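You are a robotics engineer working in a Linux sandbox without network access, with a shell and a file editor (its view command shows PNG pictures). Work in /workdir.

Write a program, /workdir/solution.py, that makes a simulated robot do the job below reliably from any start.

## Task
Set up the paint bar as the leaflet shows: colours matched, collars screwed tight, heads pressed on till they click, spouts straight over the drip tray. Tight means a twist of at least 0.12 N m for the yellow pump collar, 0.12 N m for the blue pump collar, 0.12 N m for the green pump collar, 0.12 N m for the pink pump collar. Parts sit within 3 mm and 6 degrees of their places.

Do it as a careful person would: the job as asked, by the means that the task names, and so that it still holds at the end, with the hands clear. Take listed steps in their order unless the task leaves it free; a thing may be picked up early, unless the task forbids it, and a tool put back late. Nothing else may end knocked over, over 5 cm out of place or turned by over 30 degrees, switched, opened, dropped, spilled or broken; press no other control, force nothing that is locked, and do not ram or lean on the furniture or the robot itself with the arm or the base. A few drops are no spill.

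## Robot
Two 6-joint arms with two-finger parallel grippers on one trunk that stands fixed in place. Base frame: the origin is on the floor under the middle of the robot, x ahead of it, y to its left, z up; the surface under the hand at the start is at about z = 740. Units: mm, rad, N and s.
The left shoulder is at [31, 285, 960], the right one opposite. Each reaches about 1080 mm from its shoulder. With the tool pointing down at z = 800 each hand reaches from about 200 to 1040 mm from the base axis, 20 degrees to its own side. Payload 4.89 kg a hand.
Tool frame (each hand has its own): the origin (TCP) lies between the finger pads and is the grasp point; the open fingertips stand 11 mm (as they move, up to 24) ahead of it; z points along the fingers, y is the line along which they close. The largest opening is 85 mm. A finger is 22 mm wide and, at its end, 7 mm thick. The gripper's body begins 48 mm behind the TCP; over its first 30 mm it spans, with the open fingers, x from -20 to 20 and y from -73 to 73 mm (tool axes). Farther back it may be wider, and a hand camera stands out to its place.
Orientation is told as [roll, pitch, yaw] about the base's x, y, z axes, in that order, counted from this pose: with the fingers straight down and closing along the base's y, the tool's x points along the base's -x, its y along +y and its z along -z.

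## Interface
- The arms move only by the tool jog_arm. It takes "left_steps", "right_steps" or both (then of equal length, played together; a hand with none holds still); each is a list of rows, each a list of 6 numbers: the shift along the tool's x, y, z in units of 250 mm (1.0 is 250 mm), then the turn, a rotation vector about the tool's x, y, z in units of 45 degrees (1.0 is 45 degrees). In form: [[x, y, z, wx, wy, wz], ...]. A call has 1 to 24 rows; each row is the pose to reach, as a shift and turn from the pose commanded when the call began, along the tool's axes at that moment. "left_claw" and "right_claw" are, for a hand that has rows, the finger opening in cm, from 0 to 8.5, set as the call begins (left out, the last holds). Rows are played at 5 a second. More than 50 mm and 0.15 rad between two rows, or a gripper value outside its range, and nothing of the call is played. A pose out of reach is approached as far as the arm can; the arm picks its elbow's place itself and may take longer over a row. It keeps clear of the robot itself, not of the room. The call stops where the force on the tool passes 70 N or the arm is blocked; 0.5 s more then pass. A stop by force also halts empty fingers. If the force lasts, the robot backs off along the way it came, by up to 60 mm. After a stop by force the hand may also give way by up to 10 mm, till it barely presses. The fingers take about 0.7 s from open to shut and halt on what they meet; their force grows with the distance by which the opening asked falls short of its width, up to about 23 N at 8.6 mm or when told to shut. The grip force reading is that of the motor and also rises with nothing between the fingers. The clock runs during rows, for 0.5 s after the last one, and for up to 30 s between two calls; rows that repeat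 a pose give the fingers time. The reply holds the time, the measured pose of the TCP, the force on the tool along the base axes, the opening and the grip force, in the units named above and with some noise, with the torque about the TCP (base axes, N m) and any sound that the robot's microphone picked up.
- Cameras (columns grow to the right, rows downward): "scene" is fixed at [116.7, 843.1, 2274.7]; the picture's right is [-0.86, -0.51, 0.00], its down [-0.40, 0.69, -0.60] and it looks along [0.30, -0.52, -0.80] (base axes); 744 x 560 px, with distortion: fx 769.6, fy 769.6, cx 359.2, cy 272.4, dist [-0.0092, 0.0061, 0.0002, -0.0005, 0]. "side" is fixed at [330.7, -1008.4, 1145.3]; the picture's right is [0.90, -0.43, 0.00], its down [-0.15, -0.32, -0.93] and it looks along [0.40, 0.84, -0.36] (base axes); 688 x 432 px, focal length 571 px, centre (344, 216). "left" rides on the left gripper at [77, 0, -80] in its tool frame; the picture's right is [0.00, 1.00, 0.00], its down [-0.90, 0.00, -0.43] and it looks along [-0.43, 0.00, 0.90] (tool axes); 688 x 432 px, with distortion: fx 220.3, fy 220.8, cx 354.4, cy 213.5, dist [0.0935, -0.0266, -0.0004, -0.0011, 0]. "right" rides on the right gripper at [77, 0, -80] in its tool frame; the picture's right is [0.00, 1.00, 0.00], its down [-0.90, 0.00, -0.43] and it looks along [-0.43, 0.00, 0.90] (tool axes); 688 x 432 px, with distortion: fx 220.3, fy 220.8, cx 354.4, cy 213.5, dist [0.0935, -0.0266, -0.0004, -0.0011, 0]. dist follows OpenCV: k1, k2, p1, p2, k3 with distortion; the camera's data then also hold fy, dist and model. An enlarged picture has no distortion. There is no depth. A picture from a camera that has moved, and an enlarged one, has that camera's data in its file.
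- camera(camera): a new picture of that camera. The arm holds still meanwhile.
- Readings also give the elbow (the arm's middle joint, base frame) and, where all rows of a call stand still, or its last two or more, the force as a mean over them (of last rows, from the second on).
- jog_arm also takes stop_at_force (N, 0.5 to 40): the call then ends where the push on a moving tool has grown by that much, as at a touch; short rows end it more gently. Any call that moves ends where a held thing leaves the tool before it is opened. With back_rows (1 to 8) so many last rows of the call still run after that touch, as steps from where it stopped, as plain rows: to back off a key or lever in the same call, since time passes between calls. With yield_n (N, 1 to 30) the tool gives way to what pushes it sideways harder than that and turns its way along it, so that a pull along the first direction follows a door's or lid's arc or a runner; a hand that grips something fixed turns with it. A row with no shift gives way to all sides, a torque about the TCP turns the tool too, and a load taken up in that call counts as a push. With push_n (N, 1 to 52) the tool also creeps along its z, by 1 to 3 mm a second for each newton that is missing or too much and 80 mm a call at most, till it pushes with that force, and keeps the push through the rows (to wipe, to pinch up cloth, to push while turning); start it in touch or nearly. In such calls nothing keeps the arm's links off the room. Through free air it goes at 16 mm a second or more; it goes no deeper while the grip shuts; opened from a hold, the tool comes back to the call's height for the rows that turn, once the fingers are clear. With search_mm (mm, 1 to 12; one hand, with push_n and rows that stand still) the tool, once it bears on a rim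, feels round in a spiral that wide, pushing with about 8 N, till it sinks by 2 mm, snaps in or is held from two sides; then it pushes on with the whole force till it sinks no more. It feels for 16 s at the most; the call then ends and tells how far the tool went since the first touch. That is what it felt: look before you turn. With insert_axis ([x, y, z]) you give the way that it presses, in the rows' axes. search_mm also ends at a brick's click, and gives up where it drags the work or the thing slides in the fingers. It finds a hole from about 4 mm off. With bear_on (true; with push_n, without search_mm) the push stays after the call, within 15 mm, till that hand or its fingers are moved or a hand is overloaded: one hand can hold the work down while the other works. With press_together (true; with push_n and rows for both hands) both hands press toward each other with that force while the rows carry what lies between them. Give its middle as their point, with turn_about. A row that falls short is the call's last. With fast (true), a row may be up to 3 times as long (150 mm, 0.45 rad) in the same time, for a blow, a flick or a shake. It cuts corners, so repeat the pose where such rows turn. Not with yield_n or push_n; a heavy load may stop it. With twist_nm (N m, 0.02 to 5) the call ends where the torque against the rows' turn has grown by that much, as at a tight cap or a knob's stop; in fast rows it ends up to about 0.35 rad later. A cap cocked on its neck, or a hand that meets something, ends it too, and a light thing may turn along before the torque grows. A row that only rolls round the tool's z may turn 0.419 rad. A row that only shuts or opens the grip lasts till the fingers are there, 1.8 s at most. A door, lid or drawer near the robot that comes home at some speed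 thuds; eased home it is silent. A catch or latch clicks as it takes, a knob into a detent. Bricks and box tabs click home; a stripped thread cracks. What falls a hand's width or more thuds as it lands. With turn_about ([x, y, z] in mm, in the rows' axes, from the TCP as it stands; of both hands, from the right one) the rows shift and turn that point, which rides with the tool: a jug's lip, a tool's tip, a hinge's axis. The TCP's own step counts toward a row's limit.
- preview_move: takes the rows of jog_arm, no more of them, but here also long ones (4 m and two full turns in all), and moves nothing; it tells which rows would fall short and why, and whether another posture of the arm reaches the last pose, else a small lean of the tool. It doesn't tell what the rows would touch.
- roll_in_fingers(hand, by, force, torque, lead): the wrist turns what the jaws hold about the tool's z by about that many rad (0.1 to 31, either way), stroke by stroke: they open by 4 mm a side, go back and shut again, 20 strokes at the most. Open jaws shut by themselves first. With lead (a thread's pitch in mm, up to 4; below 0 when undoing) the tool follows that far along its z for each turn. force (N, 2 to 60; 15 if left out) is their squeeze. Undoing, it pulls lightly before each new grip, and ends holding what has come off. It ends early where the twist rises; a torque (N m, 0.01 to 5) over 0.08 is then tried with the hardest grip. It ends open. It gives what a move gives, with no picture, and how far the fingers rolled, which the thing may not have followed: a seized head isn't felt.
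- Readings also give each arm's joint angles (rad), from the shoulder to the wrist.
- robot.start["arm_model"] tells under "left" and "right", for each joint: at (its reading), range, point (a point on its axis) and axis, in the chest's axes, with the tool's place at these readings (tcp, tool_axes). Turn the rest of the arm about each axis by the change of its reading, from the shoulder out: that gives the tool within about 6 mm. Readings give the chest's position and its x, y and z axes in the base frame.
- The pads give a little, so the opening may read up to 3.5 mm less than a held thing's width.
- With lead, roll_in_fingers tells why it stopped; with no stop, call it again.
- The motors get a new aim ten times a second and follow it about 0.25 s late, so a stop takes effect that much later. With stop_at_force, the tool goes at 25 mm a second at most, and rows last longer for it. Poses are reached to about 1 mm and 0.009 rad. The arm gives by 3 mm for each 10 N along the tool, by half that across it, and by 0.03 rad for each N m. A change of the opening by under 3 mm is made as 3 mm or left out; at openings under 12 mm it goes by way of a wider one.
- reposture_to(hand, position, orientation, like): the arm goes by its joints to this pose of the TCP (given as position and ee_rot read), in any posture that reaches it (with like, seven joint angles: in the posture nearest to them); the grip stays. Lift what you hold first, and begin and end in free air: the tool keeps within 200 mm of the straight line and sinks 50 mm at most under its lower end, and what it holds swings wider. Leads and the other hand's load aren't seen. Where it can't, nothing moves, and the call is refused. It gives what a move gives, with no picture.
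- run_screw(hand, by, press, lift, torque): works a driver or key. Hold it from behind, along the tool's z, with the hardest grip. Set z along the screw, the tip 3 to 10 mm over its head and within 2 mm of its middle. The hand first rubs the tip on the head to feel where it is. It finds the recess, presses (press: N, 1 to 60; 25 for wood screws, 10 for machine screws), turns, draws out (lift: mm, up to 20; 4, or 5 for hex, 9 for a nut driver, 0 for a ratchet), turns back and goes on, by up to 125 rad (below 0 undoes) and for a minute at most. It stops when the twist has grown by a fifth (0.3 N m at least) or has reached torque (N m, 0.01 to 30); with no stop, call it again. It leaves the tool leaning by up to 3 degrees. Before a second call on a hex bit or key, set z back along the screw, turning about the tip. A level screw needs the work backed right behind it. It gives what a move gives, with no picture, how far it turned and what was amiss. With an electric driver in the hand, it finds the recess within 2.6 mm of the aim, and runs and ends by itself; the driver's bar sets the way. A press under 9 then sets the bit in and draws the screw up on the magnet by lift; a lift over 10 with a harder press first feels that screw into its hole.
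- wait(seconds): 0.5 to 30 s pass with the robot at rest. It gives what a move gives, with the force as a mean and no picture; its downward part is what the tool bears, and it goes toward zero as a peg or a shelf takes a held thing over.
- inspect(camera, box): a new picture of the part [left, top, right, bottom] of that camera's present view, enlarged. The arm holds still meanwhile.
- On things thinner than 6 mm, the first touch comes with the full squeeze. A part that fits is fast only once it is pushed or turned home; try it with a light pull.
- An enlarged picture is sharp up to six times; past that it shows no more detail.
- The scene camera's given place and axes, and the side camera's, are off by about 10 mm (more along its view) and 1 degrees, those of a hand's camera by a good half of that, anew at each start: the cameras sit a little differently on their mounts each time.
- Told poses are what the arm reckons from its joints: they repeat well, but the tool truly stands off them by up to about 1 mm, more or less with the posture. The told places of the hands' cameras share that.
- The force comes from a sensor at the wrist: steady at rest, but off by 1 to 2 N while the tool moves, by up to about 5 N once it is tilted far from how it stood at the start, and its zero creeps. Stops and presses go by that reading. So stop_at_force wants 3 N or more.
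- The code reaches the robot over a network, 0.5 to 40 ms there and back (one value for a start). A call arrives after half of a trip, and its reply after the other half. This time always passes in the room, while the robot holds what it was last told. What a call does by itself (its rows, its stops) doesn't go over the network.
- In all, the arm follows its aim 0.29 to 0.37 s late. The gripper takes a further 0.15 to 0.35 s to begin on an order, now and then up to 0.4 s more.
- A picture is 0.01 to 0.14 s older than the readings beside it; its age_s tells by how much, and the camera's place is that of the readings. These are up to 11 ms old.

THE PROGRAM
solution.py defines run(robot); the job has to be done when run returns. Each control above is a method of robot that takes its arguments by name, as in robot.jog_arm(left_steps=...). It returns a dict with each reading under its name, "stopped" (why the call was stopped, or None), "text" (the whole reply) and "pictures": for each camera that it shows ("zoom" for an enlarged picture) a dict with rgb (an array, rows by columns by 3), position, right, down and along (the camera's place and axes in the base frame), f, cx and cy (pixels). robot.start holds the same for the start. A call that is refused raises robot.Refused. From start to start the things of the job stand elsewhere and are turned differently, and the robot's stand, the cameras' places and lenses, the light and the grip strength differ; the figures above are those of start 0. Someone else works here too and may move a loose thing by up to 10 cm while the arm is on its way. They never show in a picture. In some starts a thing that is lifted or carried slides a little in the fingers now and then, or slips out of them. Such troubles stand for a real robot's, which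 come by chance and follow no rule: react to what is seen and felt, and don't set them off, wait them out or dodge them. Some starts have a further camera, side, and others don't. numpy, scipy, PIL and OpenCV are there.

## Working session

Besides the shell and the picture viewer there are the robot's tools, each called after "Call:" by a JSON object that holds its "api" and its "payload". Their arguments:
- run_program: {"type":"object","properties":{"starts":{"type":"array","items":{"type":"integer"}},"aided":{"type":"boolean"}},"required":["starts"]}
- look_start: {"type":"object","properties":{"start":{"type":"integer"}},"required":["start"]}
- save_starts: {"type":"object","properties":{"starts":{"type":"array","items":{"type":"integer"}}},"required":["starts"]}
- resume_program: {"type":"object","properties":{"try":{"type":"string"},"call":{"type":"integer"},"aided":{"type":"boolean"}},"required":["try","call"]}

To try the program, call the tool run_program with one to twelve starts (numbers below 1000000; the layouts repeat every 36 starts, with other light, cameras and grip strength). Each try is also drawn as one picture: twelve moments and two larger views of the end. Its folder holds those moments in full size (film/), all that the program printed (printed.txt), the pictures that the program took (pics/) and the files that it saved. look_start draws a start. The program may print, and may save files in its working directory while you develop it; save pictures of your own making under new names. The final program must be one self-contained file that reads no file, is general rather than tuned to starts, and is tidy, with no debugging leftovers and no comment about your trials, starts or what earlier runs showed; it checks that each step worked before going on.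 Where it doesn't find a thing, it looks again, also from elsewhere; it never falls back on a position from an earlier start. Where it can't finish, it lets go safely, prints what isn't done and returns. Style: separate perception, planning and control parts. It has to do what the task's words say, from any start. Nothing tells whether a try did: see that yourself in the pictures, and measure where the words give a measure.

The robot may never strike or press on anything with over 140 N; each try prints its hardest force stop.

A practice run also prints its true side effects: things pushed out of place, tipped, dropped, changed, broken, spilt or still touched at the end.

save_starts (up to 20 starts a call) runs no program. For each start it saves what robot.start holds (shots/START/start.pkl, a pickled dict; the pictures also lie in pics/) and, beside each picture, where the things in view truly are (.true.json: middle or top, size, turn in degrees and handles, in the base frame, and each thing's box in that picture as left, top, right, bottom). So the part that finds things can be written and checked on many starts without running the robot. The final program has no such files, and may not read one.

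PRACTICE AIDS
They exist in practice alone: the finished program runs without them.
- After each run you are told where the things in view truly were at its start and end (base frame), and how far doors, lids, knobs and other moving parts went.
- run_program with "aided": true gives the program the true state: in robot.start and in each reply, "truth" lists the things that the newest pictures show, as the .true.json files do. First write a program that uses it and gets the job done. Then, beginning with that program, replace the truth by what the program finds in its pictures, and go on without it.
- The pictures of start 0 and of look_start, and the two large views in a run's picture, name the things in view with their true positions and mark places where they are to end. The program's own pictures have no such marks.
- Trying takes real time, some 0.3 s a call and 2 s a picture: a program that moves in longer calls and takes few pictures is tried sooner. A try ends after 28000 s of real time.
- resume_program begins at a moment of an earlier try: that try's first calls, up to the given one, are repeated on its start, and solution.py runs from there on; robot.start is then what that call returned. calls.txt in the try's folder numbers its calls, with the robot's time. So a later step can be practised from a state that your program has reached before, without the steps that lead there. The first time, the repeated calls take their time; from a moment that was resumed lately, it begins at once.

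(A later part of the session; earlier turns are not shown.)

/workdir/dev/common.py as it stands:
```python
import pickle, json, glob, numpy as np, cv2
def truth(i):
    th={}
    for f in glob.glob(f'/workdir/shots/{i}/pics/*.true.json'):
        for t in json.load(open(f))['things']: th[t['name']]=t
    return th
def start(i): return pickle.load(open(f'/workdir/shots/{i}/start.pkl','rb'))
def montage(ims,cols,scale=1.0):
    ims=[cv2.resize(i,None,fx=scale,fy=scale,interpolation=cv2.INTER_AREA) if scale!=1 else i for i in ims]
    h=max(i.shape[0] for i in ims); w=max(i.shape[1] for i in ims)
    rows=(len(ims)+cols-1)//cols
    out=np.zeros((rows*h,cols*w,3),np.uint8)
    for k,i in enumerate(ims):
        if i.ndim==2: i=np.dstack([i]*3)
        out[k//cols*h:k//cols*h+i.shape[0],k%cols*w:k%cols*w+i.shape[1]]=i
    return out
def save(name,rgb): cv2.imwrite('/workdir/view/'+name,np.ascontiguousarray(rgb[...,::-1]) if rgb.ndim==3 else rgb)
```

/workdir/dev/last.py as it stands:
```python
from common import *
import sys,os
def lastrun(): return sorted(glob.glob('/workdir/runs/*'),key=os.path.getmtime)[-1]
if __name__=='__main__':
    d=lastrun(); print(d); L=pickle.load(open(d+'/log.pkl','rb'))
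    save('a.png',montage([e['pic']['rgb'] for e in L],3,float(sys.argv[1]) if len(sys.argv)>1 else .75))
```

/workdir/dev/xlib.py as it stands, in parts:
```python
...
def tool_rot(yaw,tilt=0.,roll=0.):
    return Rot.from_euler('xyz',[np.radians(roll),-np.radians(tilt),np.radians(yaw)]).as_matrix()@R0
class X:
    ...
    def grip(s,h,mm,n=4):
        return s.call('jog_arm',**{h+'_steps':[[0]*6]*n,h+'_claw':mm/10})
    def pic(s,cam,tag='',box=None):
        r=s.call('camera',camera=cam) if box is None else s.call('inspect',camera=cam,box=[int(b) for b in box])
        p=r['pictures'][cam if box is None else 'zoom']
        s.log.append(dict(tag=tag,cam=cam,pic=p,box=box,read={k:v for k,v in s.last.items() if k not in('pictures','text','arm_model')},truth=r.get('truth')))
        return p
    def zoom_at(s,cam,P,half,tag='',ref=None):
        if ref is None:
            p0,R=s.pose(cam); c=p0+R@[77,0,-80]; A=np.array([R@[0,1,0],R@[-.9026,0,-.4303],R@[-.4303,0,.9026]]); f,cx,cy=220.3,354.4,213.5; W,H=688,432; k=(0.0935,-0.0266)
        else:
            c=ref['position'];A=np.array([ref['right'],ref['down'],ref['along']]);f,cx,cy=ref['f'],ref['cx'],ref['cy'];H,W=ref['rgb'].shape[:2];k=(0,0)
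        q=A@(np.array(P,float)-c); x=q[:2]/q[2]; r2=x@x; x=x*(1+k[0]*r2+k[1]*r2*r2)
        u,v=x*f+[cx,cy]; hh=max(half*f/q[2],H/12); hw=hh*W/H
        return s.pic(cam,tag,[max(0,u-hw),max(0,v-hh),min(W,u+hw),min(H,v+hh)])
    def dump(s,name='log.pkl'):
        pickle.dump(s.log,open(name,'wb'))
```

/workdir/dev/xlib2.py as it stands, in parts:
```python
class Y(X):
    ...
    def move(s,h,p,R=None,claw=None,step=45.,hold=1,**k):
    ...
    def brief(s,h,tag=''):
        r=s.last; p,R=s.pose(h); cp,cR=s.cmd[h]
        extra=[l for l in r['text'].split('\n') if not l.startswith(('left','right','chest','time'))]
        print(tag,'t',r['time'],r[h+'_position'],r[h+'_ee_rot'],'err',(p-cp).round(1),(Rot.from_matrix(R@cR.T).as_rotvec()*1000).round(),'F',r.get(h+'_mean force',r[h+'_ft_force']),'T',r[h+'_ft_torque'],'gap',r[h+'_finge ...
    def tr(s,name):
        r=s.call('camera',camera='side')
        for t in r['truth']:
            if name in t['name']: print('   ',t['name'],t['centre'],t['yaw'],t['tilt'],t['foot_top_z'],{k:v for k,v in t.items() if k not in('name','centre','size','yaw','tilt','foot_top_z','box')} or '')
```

```bash
cd /workdir/dev; python3 last.py 0.6; D=$(ls -dt ../runs/*|head -1); head -30 $D/printed.txt | cut -c1-330; tail -3 $D/calls.txt
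```

```text
/workdir/runs/006_start0
.004, -0.004]
right_ft_force: [0.2, -0.1, -0.1]
right_ft_torque: [0.01, 0.03, -0.01]
right_finger_gap: 50.4
right_grasp_force: 0.0
right_joint angles: [0.182, 0.602, 0.0, 1.246, 1.847, 1.567, 0.183]
right_elbow: [295.9, -369.8, 1310.1]
right joints allow a turn about the tool's z of: [2.793, -3.142]
chest position: [-0.2, -0.2, 960.0]
chest axes: [[1.0, 0.0, 0.0], [0.0, 1.0, 0.0], [0.0, 0.0, 1.0]]
above t 71.0 [740.6, -155.8, 959.6] [0.0, -0.002, 2.093] err [-0.4  0.2 -0.4] [ 2.  1. -1.] F [0.1, -0.5, 0.1] T [0.06, 0.02, -0.01] gap 50.4 0.1 
down t 73.1 [742.0, -156.0, 871.4] [0.0, -0.002, 2.093] err [ 0.5  0.  -0.6] [ 2.  1. -1.] F [0.14, -0.26, -0.16] T [0.01, 0.01, 0.01] gap 50.4 0.1 
grip t 75.0 [742.0, -156.0, 871.4] [0.0, -0.002, 2.093] err [ 0.5  0.  -0.6] [ 2.  1. -1.] F [-0.27, -0.4, 0.14] T [0.04, 0.07, -0.01] gap 33.6 22.8 
    pink pump collar [744.0, -155.0, 828.0] 88.0 5 [771.0, 885.0] 
push t 76.6 [741.9, -155.8, 868.5] [0.0, -0.002, 2.093] err [0. 0. 0.] [0. 0. 0.] F [0.0, -0.1, 0.5] T [0.02, 0.02, 0.01] gap 32.8 23.1 ["stopped in row 5 (right hand): the force on the tool changed by as much as was asked; the commanded pose now lies on the row's line, as far along as the tool got"]
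    pink pump collar [742.0, -156.0, 825.0] 87.0 0 [770.0, 880.0] 
push t 78.3 [742.0, -155.5, 868.4] [0.002, -0.002, 2.093] err [0. 0. 0.] [0. 0. 0.] F [-0.55, -0.06, 4.76] T [-0.03, 0.16, 0.01] gap 32.8 23.2 
    pink pump collar [742.0, -156.0, 825.0] 87.0 0 [770.0, 880.0] 
turn t 80.0 [741.9, -155.3, 868.1] [0.0, 0.004, 1.572] err [0. 0. 0.] [0. 0. 0.] F [-0.2, 0.4, 2.6] T [0.12, 0.14, 0.03] gap 32.8 22.8 
    pink pump collar [742.0, -156.0, 825.0] 58.0 0 [770.0, 880.0] 
turn t 81.7 [741.7, -155.6, 867.9] [0.0, -0.007, 1.045] err [0. 0. 0.] [0. 0. 0.] F [-2.1, 1.7, 4.8] T [0.07, 0.17, 0.04] gap 32.8 22.6 
    pink pump collar [742.0, -156.0, 824.0] 27.0 0 [769.0, 880.0] 
turn t 83.4 [741.7, -155.4, 867.6] [0.0, -0.002, 0.527] err [0. 0. 0.] [0. 0. 0.] F [-2.0, 1.3, 4.7] T [0.11, 0.08, 0.04] gap 32.8 22.9 
    pink pump collar [742.0, -156.0, 824.0] -2.0 0 [769.0, 879.0] 
turn t 85.1 [741.8, -155.4, 867.4] [0.0, 0.002, -0.002] err [0. 0. 0.] [0. 0. 0.] F [-1.7, 2.0, 5.0] T [0.03, 0.1, 0.03] gap 32.8 22.7 
    pink pump collar [742.0, -156.0, 824.0] -33.0 0 [769.0, 879.0] 
turn t 86.7 [741.7, -155.5, 867.1] [0.0, 0.002, -0.52] err [0. 0. 0.] [0. 0. 0.] F [-1.5, 1.7, 3.1] T [0.1, 0.06, 0.02] gap 32.8 22.4 
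    pink pump collar [742.0, -156.0, 824.0] -62.0 0 [769.0, 879.0] 
turn t 88.4 [741.8, -155.5, 866.9] [-0.002, -0.002, -1.05] err [0. 0. 0.] [0. 0. 0.] F [-1.8, 1.9, 3.5] T [0.07, 0.02, 0.03] gap 32.8 23.0 
    pink pump collar [742.0, -156.0, 824.0] -93.0 0 [768.0, 879.0] 
71 153.5 s camera
72 153.5 s camera
73 153.6 s inspect
```

View /workdir/view/a.png

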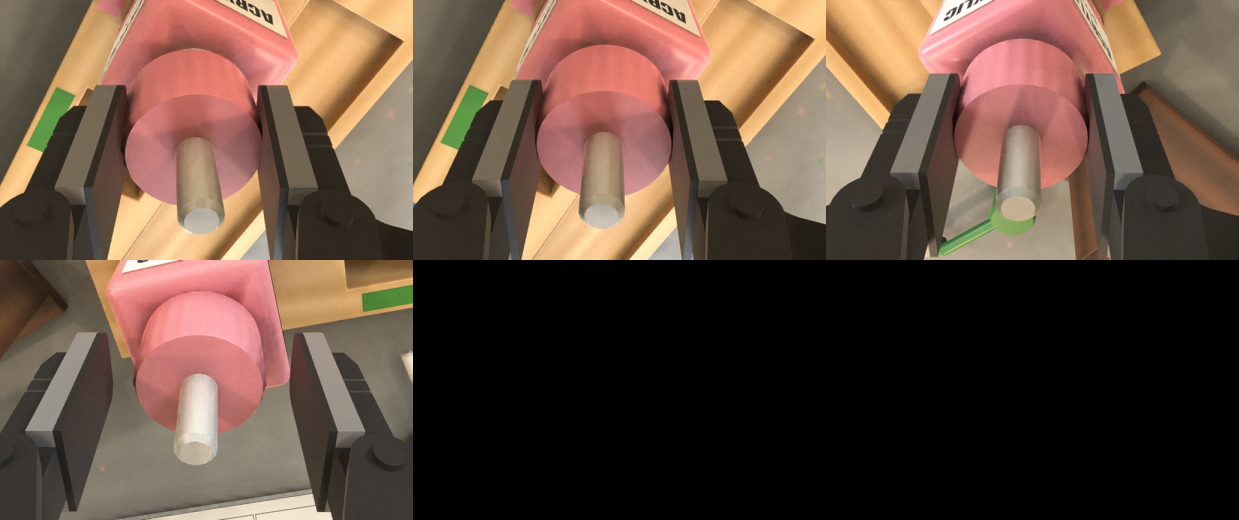

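```bash
cd /workdir
cat > dev/e4.py <<'E'
def run(robot):
    x=Y(robot)
    L,Rr='left','right'
    x.move(Rr,(741.5,-155.3,861),tool_rot(0,0)); x.brief(Rr,'down')
    x.grip(Rr,0); x.brief(Rr,'grip')
    for k in range(10):
        x.move(Rr,x.cmd[Rr][0],tool_rot(-2.5*(k+1)),hold=2); r=x.last; print(round(np.degrees(r['right_ee_rot'][2]),1),r['right_ft_torque'],r['right_mean force'],[l for l in r['text'].split('\n') if not l.startswith(('left','right','chest','time'))])
        if abs(r['right_ft_torque'][2])>0.4: break
    x.tr('pink'); x.tr('stand')
    x.grip(Rr,50); x.tr('pink pump c')
    x.move(Rr,(741,-156,960),tool_rot(0,0))
    x.move(Rr,(880,-434,880),tool_rot(-96,0),claw=42)
    x.move(Rr,(898.5,-434.4,800))
    x.move(Rr,(898.5,-434.4,767),step=15,stop_at_force=6); x.brief(Rr,'at head')
    x.grip(Rr,0); x.brief(Rr,'grip'); x.zoom_at(Rr,(898,-415,755),45,'h')
    x.move(Rr,(898.5,-434.4,940)); x.tr('pink pump h')
    x.move(Rr,(741,-155,940),tool_rot(0,0)); x.move(Rr,(741,-155,908),hold=2); x.brief(Rr,'over'); x.tr('pink pump'); x.zoom_at(Rr,(735,-155,885),45,'h')
    for k in range(12):
        x.move(Rr,x.cmd[Rr][0]-[0,0,2.5],hold=2); x.brief(Rr,'press')
        if k%2: x.tr('pink pump h')
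        if x.last['right_mean force'][2]>30: break
    x.zoom_at(Rr,(735,-155,870),45,'h')
    x.move(Rr,x.cmd[Rr][0]+[0,0,8],hold=2); x.brief(Rr,'relax')
    x.move(Rr,x.cmd[Rr][0],tool_rot(8,0),hold=2); x.brief(Rr,'turn'); x.tr('pink')
    x.grip(Rr,42); x.tr('pink')
    x.move(Rr,(741,-156,960)); x.zoom_at(Rr,(735,-155,870),45,'h'); x.zoom_at('side',(735,-155,840),50,'h',x.pic('side')); x.log.pop(-2)
    x.dump()
E
cat dev/xlib.py dev/xlib2.py dev/e4.py > solution.py
```

```text
(no output)
```

Call:
{"api": "resume_program", "payload": {"try": "006_start0", "call": 70, "aided": true}}

```text
start 0: the program ran to its end; ended at 207 s after 54 calls; force stops 0; side effects: none; picture: runs/007_start0/film.png
truly, at the start (base frame, mm): drip tray middle [916.0, 260.0, 750.0], turned 158.0 degrees; square yellow bottle middle [686.0, 373.0, 789.0], turned 140.0 degrees; square blue bottle middle [536.0, 6.0, 789.0], turned 24.0 degrees; square green bottle middle [584.0, 188.0, 789.0], turned 142.0 degrees; square pink bottle middle [497.0, 175.0, 789.0], turned -153.0 degrees; yellow pump collar middle [830.0, -557.0, 756.0], turned 59.0 degrees; yellow pump head middle [637.0, -582.0, 750.0], turned -6.0 degrees; blue pump collar middle [872.0, -55.0, 756.0], turned 105.0 degrees; blue pump head middle [547.0, -279.0, 750.0], turned 91.0 degrees; green pump collar middle [751.0, -423.0, 756.0], turned -52.0 degrees; green pump head middle [643.0, -270.0, 750.0], turned -83.0 degrees; pink pump collar middle [494.0, -341.0, 756.0], turned 169.0 degrees; pink pump head middle [901.0, -411.0, 750.0], turned 174.0 degrees; pump holder middle [772.0, -364.0, 780.0], turned -71.0 degrees; paint bar stand middle [709.0, -40.0, 758.0], turned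 -90.0 degrees
truly, at the end (base frame, mm): drip tray middle [916.0, 260.0, 750.0], turned 158.0 degrees; square yellow bottle middle [686.0, 373.0, 789.0], turned 140.0 degrees; square blue bottle middle [536.0, 6.0, 789.0], turned 24.0 degrees; square green bottle middle [584.0, 188.0, 789.0], turned 142.0 degrees; square pink bottle middle [741.0, -155.0, 797.0], turned -179.0 degrees; yellow pump collar middle [830.0, -557.0, 756.0], turned 59.0 degrees; yellow pump head middle [637.0, -582.0, 750.0], turned -6.0 degrees; blue pump collar middle [872.0, -55.0, 756.0], turned 105.0 degrees; blue pump head middle [547.0, -279.0, 750.0], turned 91.0 degrees; green pump collar middle [751.0, -423.0, 756.0], turned -52.0 degrees; green pump head middle [643.0, -270.0, 750.0], turned -83.0 degrees; pink pump collar middle [741.0, -155.0, 817.0], turned -91.0 degrees; pink pump head middle [718.0, -159.0, 872.0], turned -82.0 degrees; paint bar stand middle [709.0, -38.0, 758.0], turned -90.0 degrees; pump holder middle [772.0, -364.0, 780.0], turned -71.0 degrees; leaflet middle [1021.0, -113.0, 873.0], turned -88.0 degrees
err [0.6 0.  0.1] [ 2.  2. -4.] F [0.23, -0.09, 0.16] T [0.03, 0.03, 0.01] gap 24.0 22.7 
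press t 190.4 [741.6, -155.1, 898.8] [0.003, 0.002, -0.004] err [ 0.6 -0.1  0.8] [ 3.  2. -4.] F [0.42, 0.27, 0.74] T [0.04, 0.04, 0.01] gap 24.0 23.0 
    pink pump head [718.0, -156.0, 882.0] -90.0 0 [871.0, 892.0] 
press t 191.7 [741.5, -155.0, 896.8] [0.003, 0.002, -0.004] err [0.5 0.  1.3] [ 3.  2. -4.] F [-0.02, 0.61, 2.91] T [-0.01, 0.03, 0.0] gap 24.0 22.9 
press t 193.0 [741.4, -154.9, 894.8] [0.003, -0.002, -0.002] err [0.4 0.1 1.8] [ 3. -2. -2.] F [0.57, 0.65, 4.53] T [-0.01, 0.0, 0.01] gap 24.0 23.0 
    pink pump head [718.0, -155.0, 878.0] -90.0 0 [867.0, 889.0] 
press t 194.3 [741.7, -154.6, 894.1] [0.003, 0.0, -0.004] err [0.7 0.4 3.6] [ 3. -0. -4.] F [-0.82, 0.11, 6.97] T [-0.01, 0.05, 0.0] gap 24.0 23.3 
press t 195.5 [741.3, -155.0, 892.6] [0.003, -0.004, -0.004] err [0.3 0.  4.6] [ 3. -4. -4.] F [0.4, 0.45, 10.34] T [0.09, 0.03, 0.01] gap 24.0 23.2 
    pink pump head [718.0, -155.0, 876.0] -90.0 1 [865.0, 886.0] 
press t 196.8 [741.5, -154.7, 888.7] [0.003, 0.0, -0.004] err [0.5 0.3 3.2] [ 3. -0. -4.] F [-0.1, -0.13, 6.68] T [0.06, 0.04, 0.01] gap 24.0 23.1 ['heard: snap']
press t 198.1 [741.3, -154.8, 888.5] [0.003, -0.004, -0.002] err [0.3 0.2 5.5] [ 3. -4. -2.] F [1.14, 0.58, 10.42] T [0.08, 0.06, 0.01] gap 24.0 23.3 
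    pink pump head [718.0, -155.0, 872.0] -90.0 1 [861.0, 882.0] 
press t 199.4 [741.6, -154.7, 888.3] [0.003, -0.002, -0.004] err [0.6 0.3 7.8] [ 3. -2. -4.] F [-1.73, -0.71, 16.04] T [0.02, 0.1, 0.01] gap 24.0 23.3 
press t 200.6 [741.8, -155.2, 886.5] [0.003, -0.005, -0.003] err [ 0.8 -0.2  8.5] [ 3. -5. -3.] F [-0.44, 0.05, 16.46] T [0.07, 0.02, 0.0] gap 24.0 23.2 
    pink pump head [718.0, -155.0, 872.0] -90.0 0 [861.0, 882.0] 
relax t 201.9 [741.5, -155.2, 886.8] [0.003, 0.002, -0.003] err [ 0.5 -0.2  0.8] [ 3.  2. -3.] F [0.7, 0.43, 2.48] T [0.04, -0.02, 0.01] gap 24.0 22.6 
turn t 203.2 [741.5, -155.2, 886.9] [0.004, 0.002, 0.14] err [ 0.5 -0.2  0.9] [4. 3. 0.] F [-0.17, -0.35, 2.75] T [0.05, 0.0, -0.02] gap 24.0 23.7 
    square pink bottle [741.0, -155.0, 797.0] -179.0 0 [748.0, 847.0] 
    pink pump collar [741.0, -155.0, 817.0] -91.0 0 [762.0, 872.0] 
    pink pump head [718.0, -159.0, 872.0] -82.0 0 [862.0, 882.0] 
    square pink bottle [741.0, -155.0, 797.0] -179.0 0 [748.0, 847.0] 
    pink pump collar [741.0, -155.0, 817.0] -91.0 0 [762.0, 872.0] 
    pink pump head [718.0, -159.0, 872.0] -82.0 0 [862.0, 882.0]
```

```bash
cd /workdir/dev; python3 last.py 0.6; D=$(ls -dt ../runs/*|head -1); head -40 $D/printed.txt | cut -c1-250; tail -3 $D/calls.txt
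```

```text
/workdir/runs/007_start0
down t 154.8 [741.1, -155.6, 860.8] [0.0, -0.002, -0.002] err [-0.4 -0.3 -0.2] [-0. -2. -2.] F [-0.1, -0.4, 0.5] T [0.06, 0.0, -0.01] gap 49.3 0.0 
grip t 156.8 [741.2, -155.3, 861.0] [0.002, -0.002, -0.003] err [-0.3  0.   0. ] [ 2. -2. -3.] F [0.17, 0.44, 0.73] T [0.05, -0.01, -0.03] gap 32.8 22.4 
-2.4 [0.05, -0.01, 0.03] [0.47, 0.23, 0.25] []
-4.7 [0.05, -0.04, 0.22] [-0.29, 0.03, 0.19] []
-7.0 [-0.02, 0.0, 0.23] [-0.2, 0.3, -0.05] []
-9.7 [0.07, 0.0, 0.16] [-0.23, 0.86, 0.33] []
-12.2 [0.01, 0.01, 0.15] [0.07, -0.13, 0.15] []
-14.8 [0.02, -0.02, 0.15] [0.03, -0.16, 0.3] []
-17.0 [0.06, 0.01, 0.24] [0.09, -0.54, 0.18] []
-19.5 [0.01, -0.02, 0.42] [0.09, -0.53, 0.19] []
    square pink bottle [741.0, -155.0, 797.0] 179.0 0 [748.0, 847.0] 
    pink pump collar [741.0, -155.0, 817.0] -94.0 0 [762.0, 872.0] 
    pink pump head [901.0, -411.0, 750.0] 174.0 0 [740.0, 761.0] 
    paint bar stand [709.0, -38.0, 758.0] -90.0 0 [740.0, 776.0] 
    pink pump collar [741.0, -155.0, 817.0] -94.0 0 [762.0, 872.0] 
at head t 177.2 [898.5, -434.4, 767.0] [0.002, 0.003, -1.677] err [0. 0. 0.] [ 3. -2. -1.] F [0.0, -0.2, 0.5] T [0.05, 0.02, 0.0] gap 42.4 0.1 
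grip t 179.1 [898.5, -434.3, 767.0] [0.002, 0.003, -1.675] err [0.  0.1 0. ] [ 3. -2.  1.] F [0.14, -0.3, 0.43] T [0.05, 0.0, 0.01] gap 24.0 23.2 
    pink pump head [901.0, -411.0, 923.0] 174.0 0 [912.0, 933.0] 
over t 185.3 [741.5, -155.4, 908.7] [0.003, 0.002, -0.004] err [ 0.5 -0.4  0.7] [ 3.  2. -4.] F [0.44, -0.14, 0.0] T [0.03, 0.05, 0.01] gap 24.0 22.0 
    pink pump collar [741.0, -155.0, 817.0] -94.0 0 [762.0, 872.0] 
    pink pump head [718.0, -156.0, 892.0] -90.0 0 [881.0, 902.0] 
press t 186.6 [741.5, -155.2, 905.5] [0.002, 0.002, -0.004] err [ 0.5 -0.2  0. ] [ 2.  2. -4.] F [0.38, -0.06, 0.42] T [0.01, 0.02, 0.01] gap 24.0 23.0 
press t 187.9 [741.5, -155.3, 903.5] [0.002, 0.002, -0.004] err [ 0.5 -0.3  0.5] [ 2.  2. -4.] F [0.38, -0.13, 0.37] T [0.0, 0.05, 0.01] gap 24.0 22.6 
    pink pump head [718.0, -156.0, 887.0] -90.0 0 [876.0, 897.0] 
press t 189.2 [741.6, -155.0, 900.6] [0.002, 0.002, -0.004] err [0.6 0.  0.1] [ 2.  2. -4.] F [0.23, -0.09, 0.16] T [0.03, 0.03, 0.01] gap 24.0 22.7 
press t 190.4 [741.6, -155.1, 898.8] [0.003, 0.002, -0.004] err [ 0.6 -0.1  0.8] [ 3.  2. -4.] F [0.42, 0.27, 0.74] T [0.04, 0.04, 0.01] gap 24.0 23.0 
    pink pump head [718.0, -156.0, 882.0] -90.0 0 [871.0, 892.0] 
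press t 191.7 [741.5, -155.0, 896.8] [0.003, 0.002, -0.004] err [0.5 0.  1.3] [ 3.  2. -4.] F [-0.02, 0.61, 2.91] T [-0.01, 0.03, 0.0] gap 24.0 22.9 
press t 193.0 [741.4, -154.9, 894.8] [0.003, -0.002, -0.002] err [0.4 0.1 1.8] [ 3. -2. -2.] F [0.57, 0.65, 4.53] T [-0.01, 0.0, 0.01] gap 24.0 23.0 
    pink pump head [718.0, -155.0, 878.0] -90.0 0 [867.0, 889.0] 
press t 194.3 [741.7, -154.6, 894.1] [0.003, 0.0, -0.004] err [0.7 0.4 3.6] [ 3. -0. -4.] F [-0.82, 0.11, 6.97] T [-0.01, 0.05, 0.0] gap 24.0 23.3 
press t 195.5 [741.3, -155.0, 892.6] [0.003, -0.004, -0.004] err [0.3 0.  4.6] [ 3. -4. -4.] F [0.4, 0.45, 10.34] T [0.09, 0.03, 0.01] gap 24.0 23.2 
    pink pump head [718.0, -155.0, 876.0] -90.0 1 [865.0, 886.0] 
press t 196.8 [741.5, -154.7, 888.7] [0.003, 0.0, -0.004] err [0.5 0.3 3.2] [ 3. -0. -4.] F [-0.1, -0.13, 6.68] T [0.06, 0.04, 0.01] gap 24.0 23.1 ['heard: snap']
press t 198.1 [741.3, -154.8, 888.5] [0.003, -0.004, -0.002] err [0.3 0.2 5.5] [ 3. -4. -2.] F [1.14, 0.58, 10.42] T [0.08, 0.06, 0.01] gap 24.0 23.3 
    pink pump head [718.0, -155.0, 872.0] -90.0 1 [861.0, 882.0] 
press t 199.4 [741.6, -154.7, 888.3] [0.003, -0.002, -0.004] err [0.6 0.3 7.8] [ 3. -2. -4.] F [-1.73, -0.71, 16.04] T [0.02, 0.1, 0.01] gap 24.0 23.3 
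press t 200.6 [741.8, -155.2, 886.5] [0.003, -0.005, -0.003] err [ 0.8 -0.2  8.5] [ 3. -5. -3.] F [-0.44, 0.05, 16.46] T [0.07, 0.02, 0.0] gap 24.0 23.2 
    pink pump head [718.0, -155.0, 872.0] -90.0 0 [861.0, 882.0] 
relax t 201.9 [741.5, -155.2, 886.8] [0.003, 0.002, -0.003] err [ 0.5 -0.2  0.8] [ 3.  2. -3.] F [0.7, 0.43, 2.48] T [0.04, -0.02, 0.01] gap 24.0 22.6 
122 206.8 s inspect
123 206.8 s camera
124 206.8 s inspect
```

View /workdir/view/a.png

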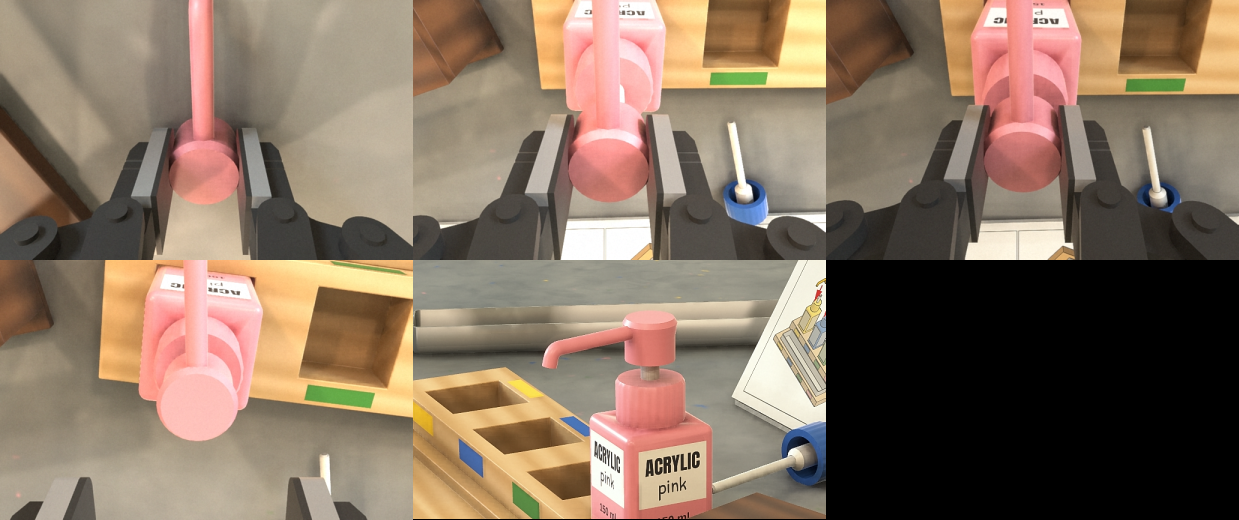

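```bash
cd /workdir
cd dev; cat > col.py <<'E'
from common import *
from scipy.spatial.transform import Rotation as Rot
import collections
D=collections.defaultdict(list)
def proj(p,P):
    A=np.array([p['right'],p['down'],p['along']]); q=(np.array(P,float)-p['position'])@A.T; x=q[:2]/q[2]; r2=x@x; k=p['dist']
    return x*(1+k[0]*r2+k[1]*r2*r2)*p['f']+[p['cx'],p['cy']] if r2<3 else np.array([-9,-9])
ims=[]
for i in range(36):
    s=start(i); th=truth(i)
    for h in('left','right'):
        p=s['pictures'][h]; im=p['rgb']; hsv=cv2.cvtColor(im.astype(np.float32)/255,cv2.COLOR_RGB2HSV)
        ims.append(im)
        def add(n,P,r=1):
            u,v=proj(p,P).astype(int)
            if 5<u<680 and 5<v<245: D[n].append(np.median(hsv[v-r:v+r+1,u-r:u+r+1].reshape(-1,3),0))
        for n,t in th.items():
            c=np.array(t['centre']); y=np.radians(t['yaw']); a=np.array([np.sin(y),-np.cos(y),0])
            if 'collar' in n: add(n.split()[0],c+25*a)
            if 'head' in n: add(n.split()[0],c-23.5*a)
            if 'stand' in n: add('wood',c+[-36,0,-10],4); add('wood',c+[32,0,18],2)
            if 'holder' in n: add('dark',c+[0,0,40],3)
        reg=im[20:240,200:500].reshape(-1,3).astype(np.float32); D['table'].append(cv2.cvtColor(np.median(reg,0)[None,None]/255,cv2.COLOR_RGB2HSV)[0,0])
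        if i<0: print(i,h,np.median(reg,0))
np.set_printoptions(precision=2,suppress=True,linewidth=200)
for n,v in D.items():
    v=np.array(v); 
    if n=='pink': v[:,0]=(v[:,0]+180)%360-180
    print(n,len(v),*[np.percentile(v[:,k],[0,5,20,50,80,95,100]) for k in range(3)])
save('a.png',montage(ims[1:48:2],6,0.45))
L=pickle.load(open('../runs/004_start0/log.pkl','rb'))
save('b.png',np.hstack([cv2.resize(cv2.convertScaleAbs(L[k]['pic']['rgb'][220:420,190:400],alpha=2.2),None,fx=2.5,fy=2.5,interpolation=cv2.INTER_CUBIC) for k in(31,35)]))
E
python3 col.py
```

```text
blue 51 [ 24.29 215.47 217.28 218.6  219.73 223.13 226.36] [0.04 0.19 0.49 0.61 0.65 0.68 0.71] [0.22 0.32 0.47 0.59 0.68 0.73 0.75]
green 69 [ 51.43  84.06 101.19 106.53 111.   120.   186.  ] [0.02 0.11 0.47 0.5  0.54 0.57 0.59] [0.18 0.23 0.39 0.44 0.52 0.57 0.69]
pink 58 [-23.64 -10.45  -7.16  -5.06   1.05  11.63  36.  ] [0.1  0.32 0.35 0.38 0.4  0.44 0.48] [0.26 0.39 0.6  0.82 0.92 0.99 1.  ]
wood 82 [29.19 32.48 33.39 34.48 35.58 37.27 38.18] [0.38 0.42 0.45 0.47 0.51 0.53 0.57] [0.49 0.6  0.66 0.74 0.8  0.87 0.94]
table 72 [ 24.    30.    40.    47.33  80.   153.6  205.71] [0.02 0.02 0.04 0.07 0.12 0.19 0.25] [0.32 0.39 0.42 0.49 0.54 0.57 0.6 ]
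yellow 68 [34.29 40.   43.53 45.89 47.71 51.85 60.  ] [0.03 0.1  0.68 0.81 0.88 0.92 0.97] [0.29 0.36 0.56 0.8  0.96 1.   1.  ]
dark 2 [23.33 23.43 23.73 24.33 24.93 25.23 25.33] [0.48 0.48 0.48 0.49 0.5  0.5  0.5 ] [0.27 0.27 0.29 0.32 0.35 0.37 0.38]
```

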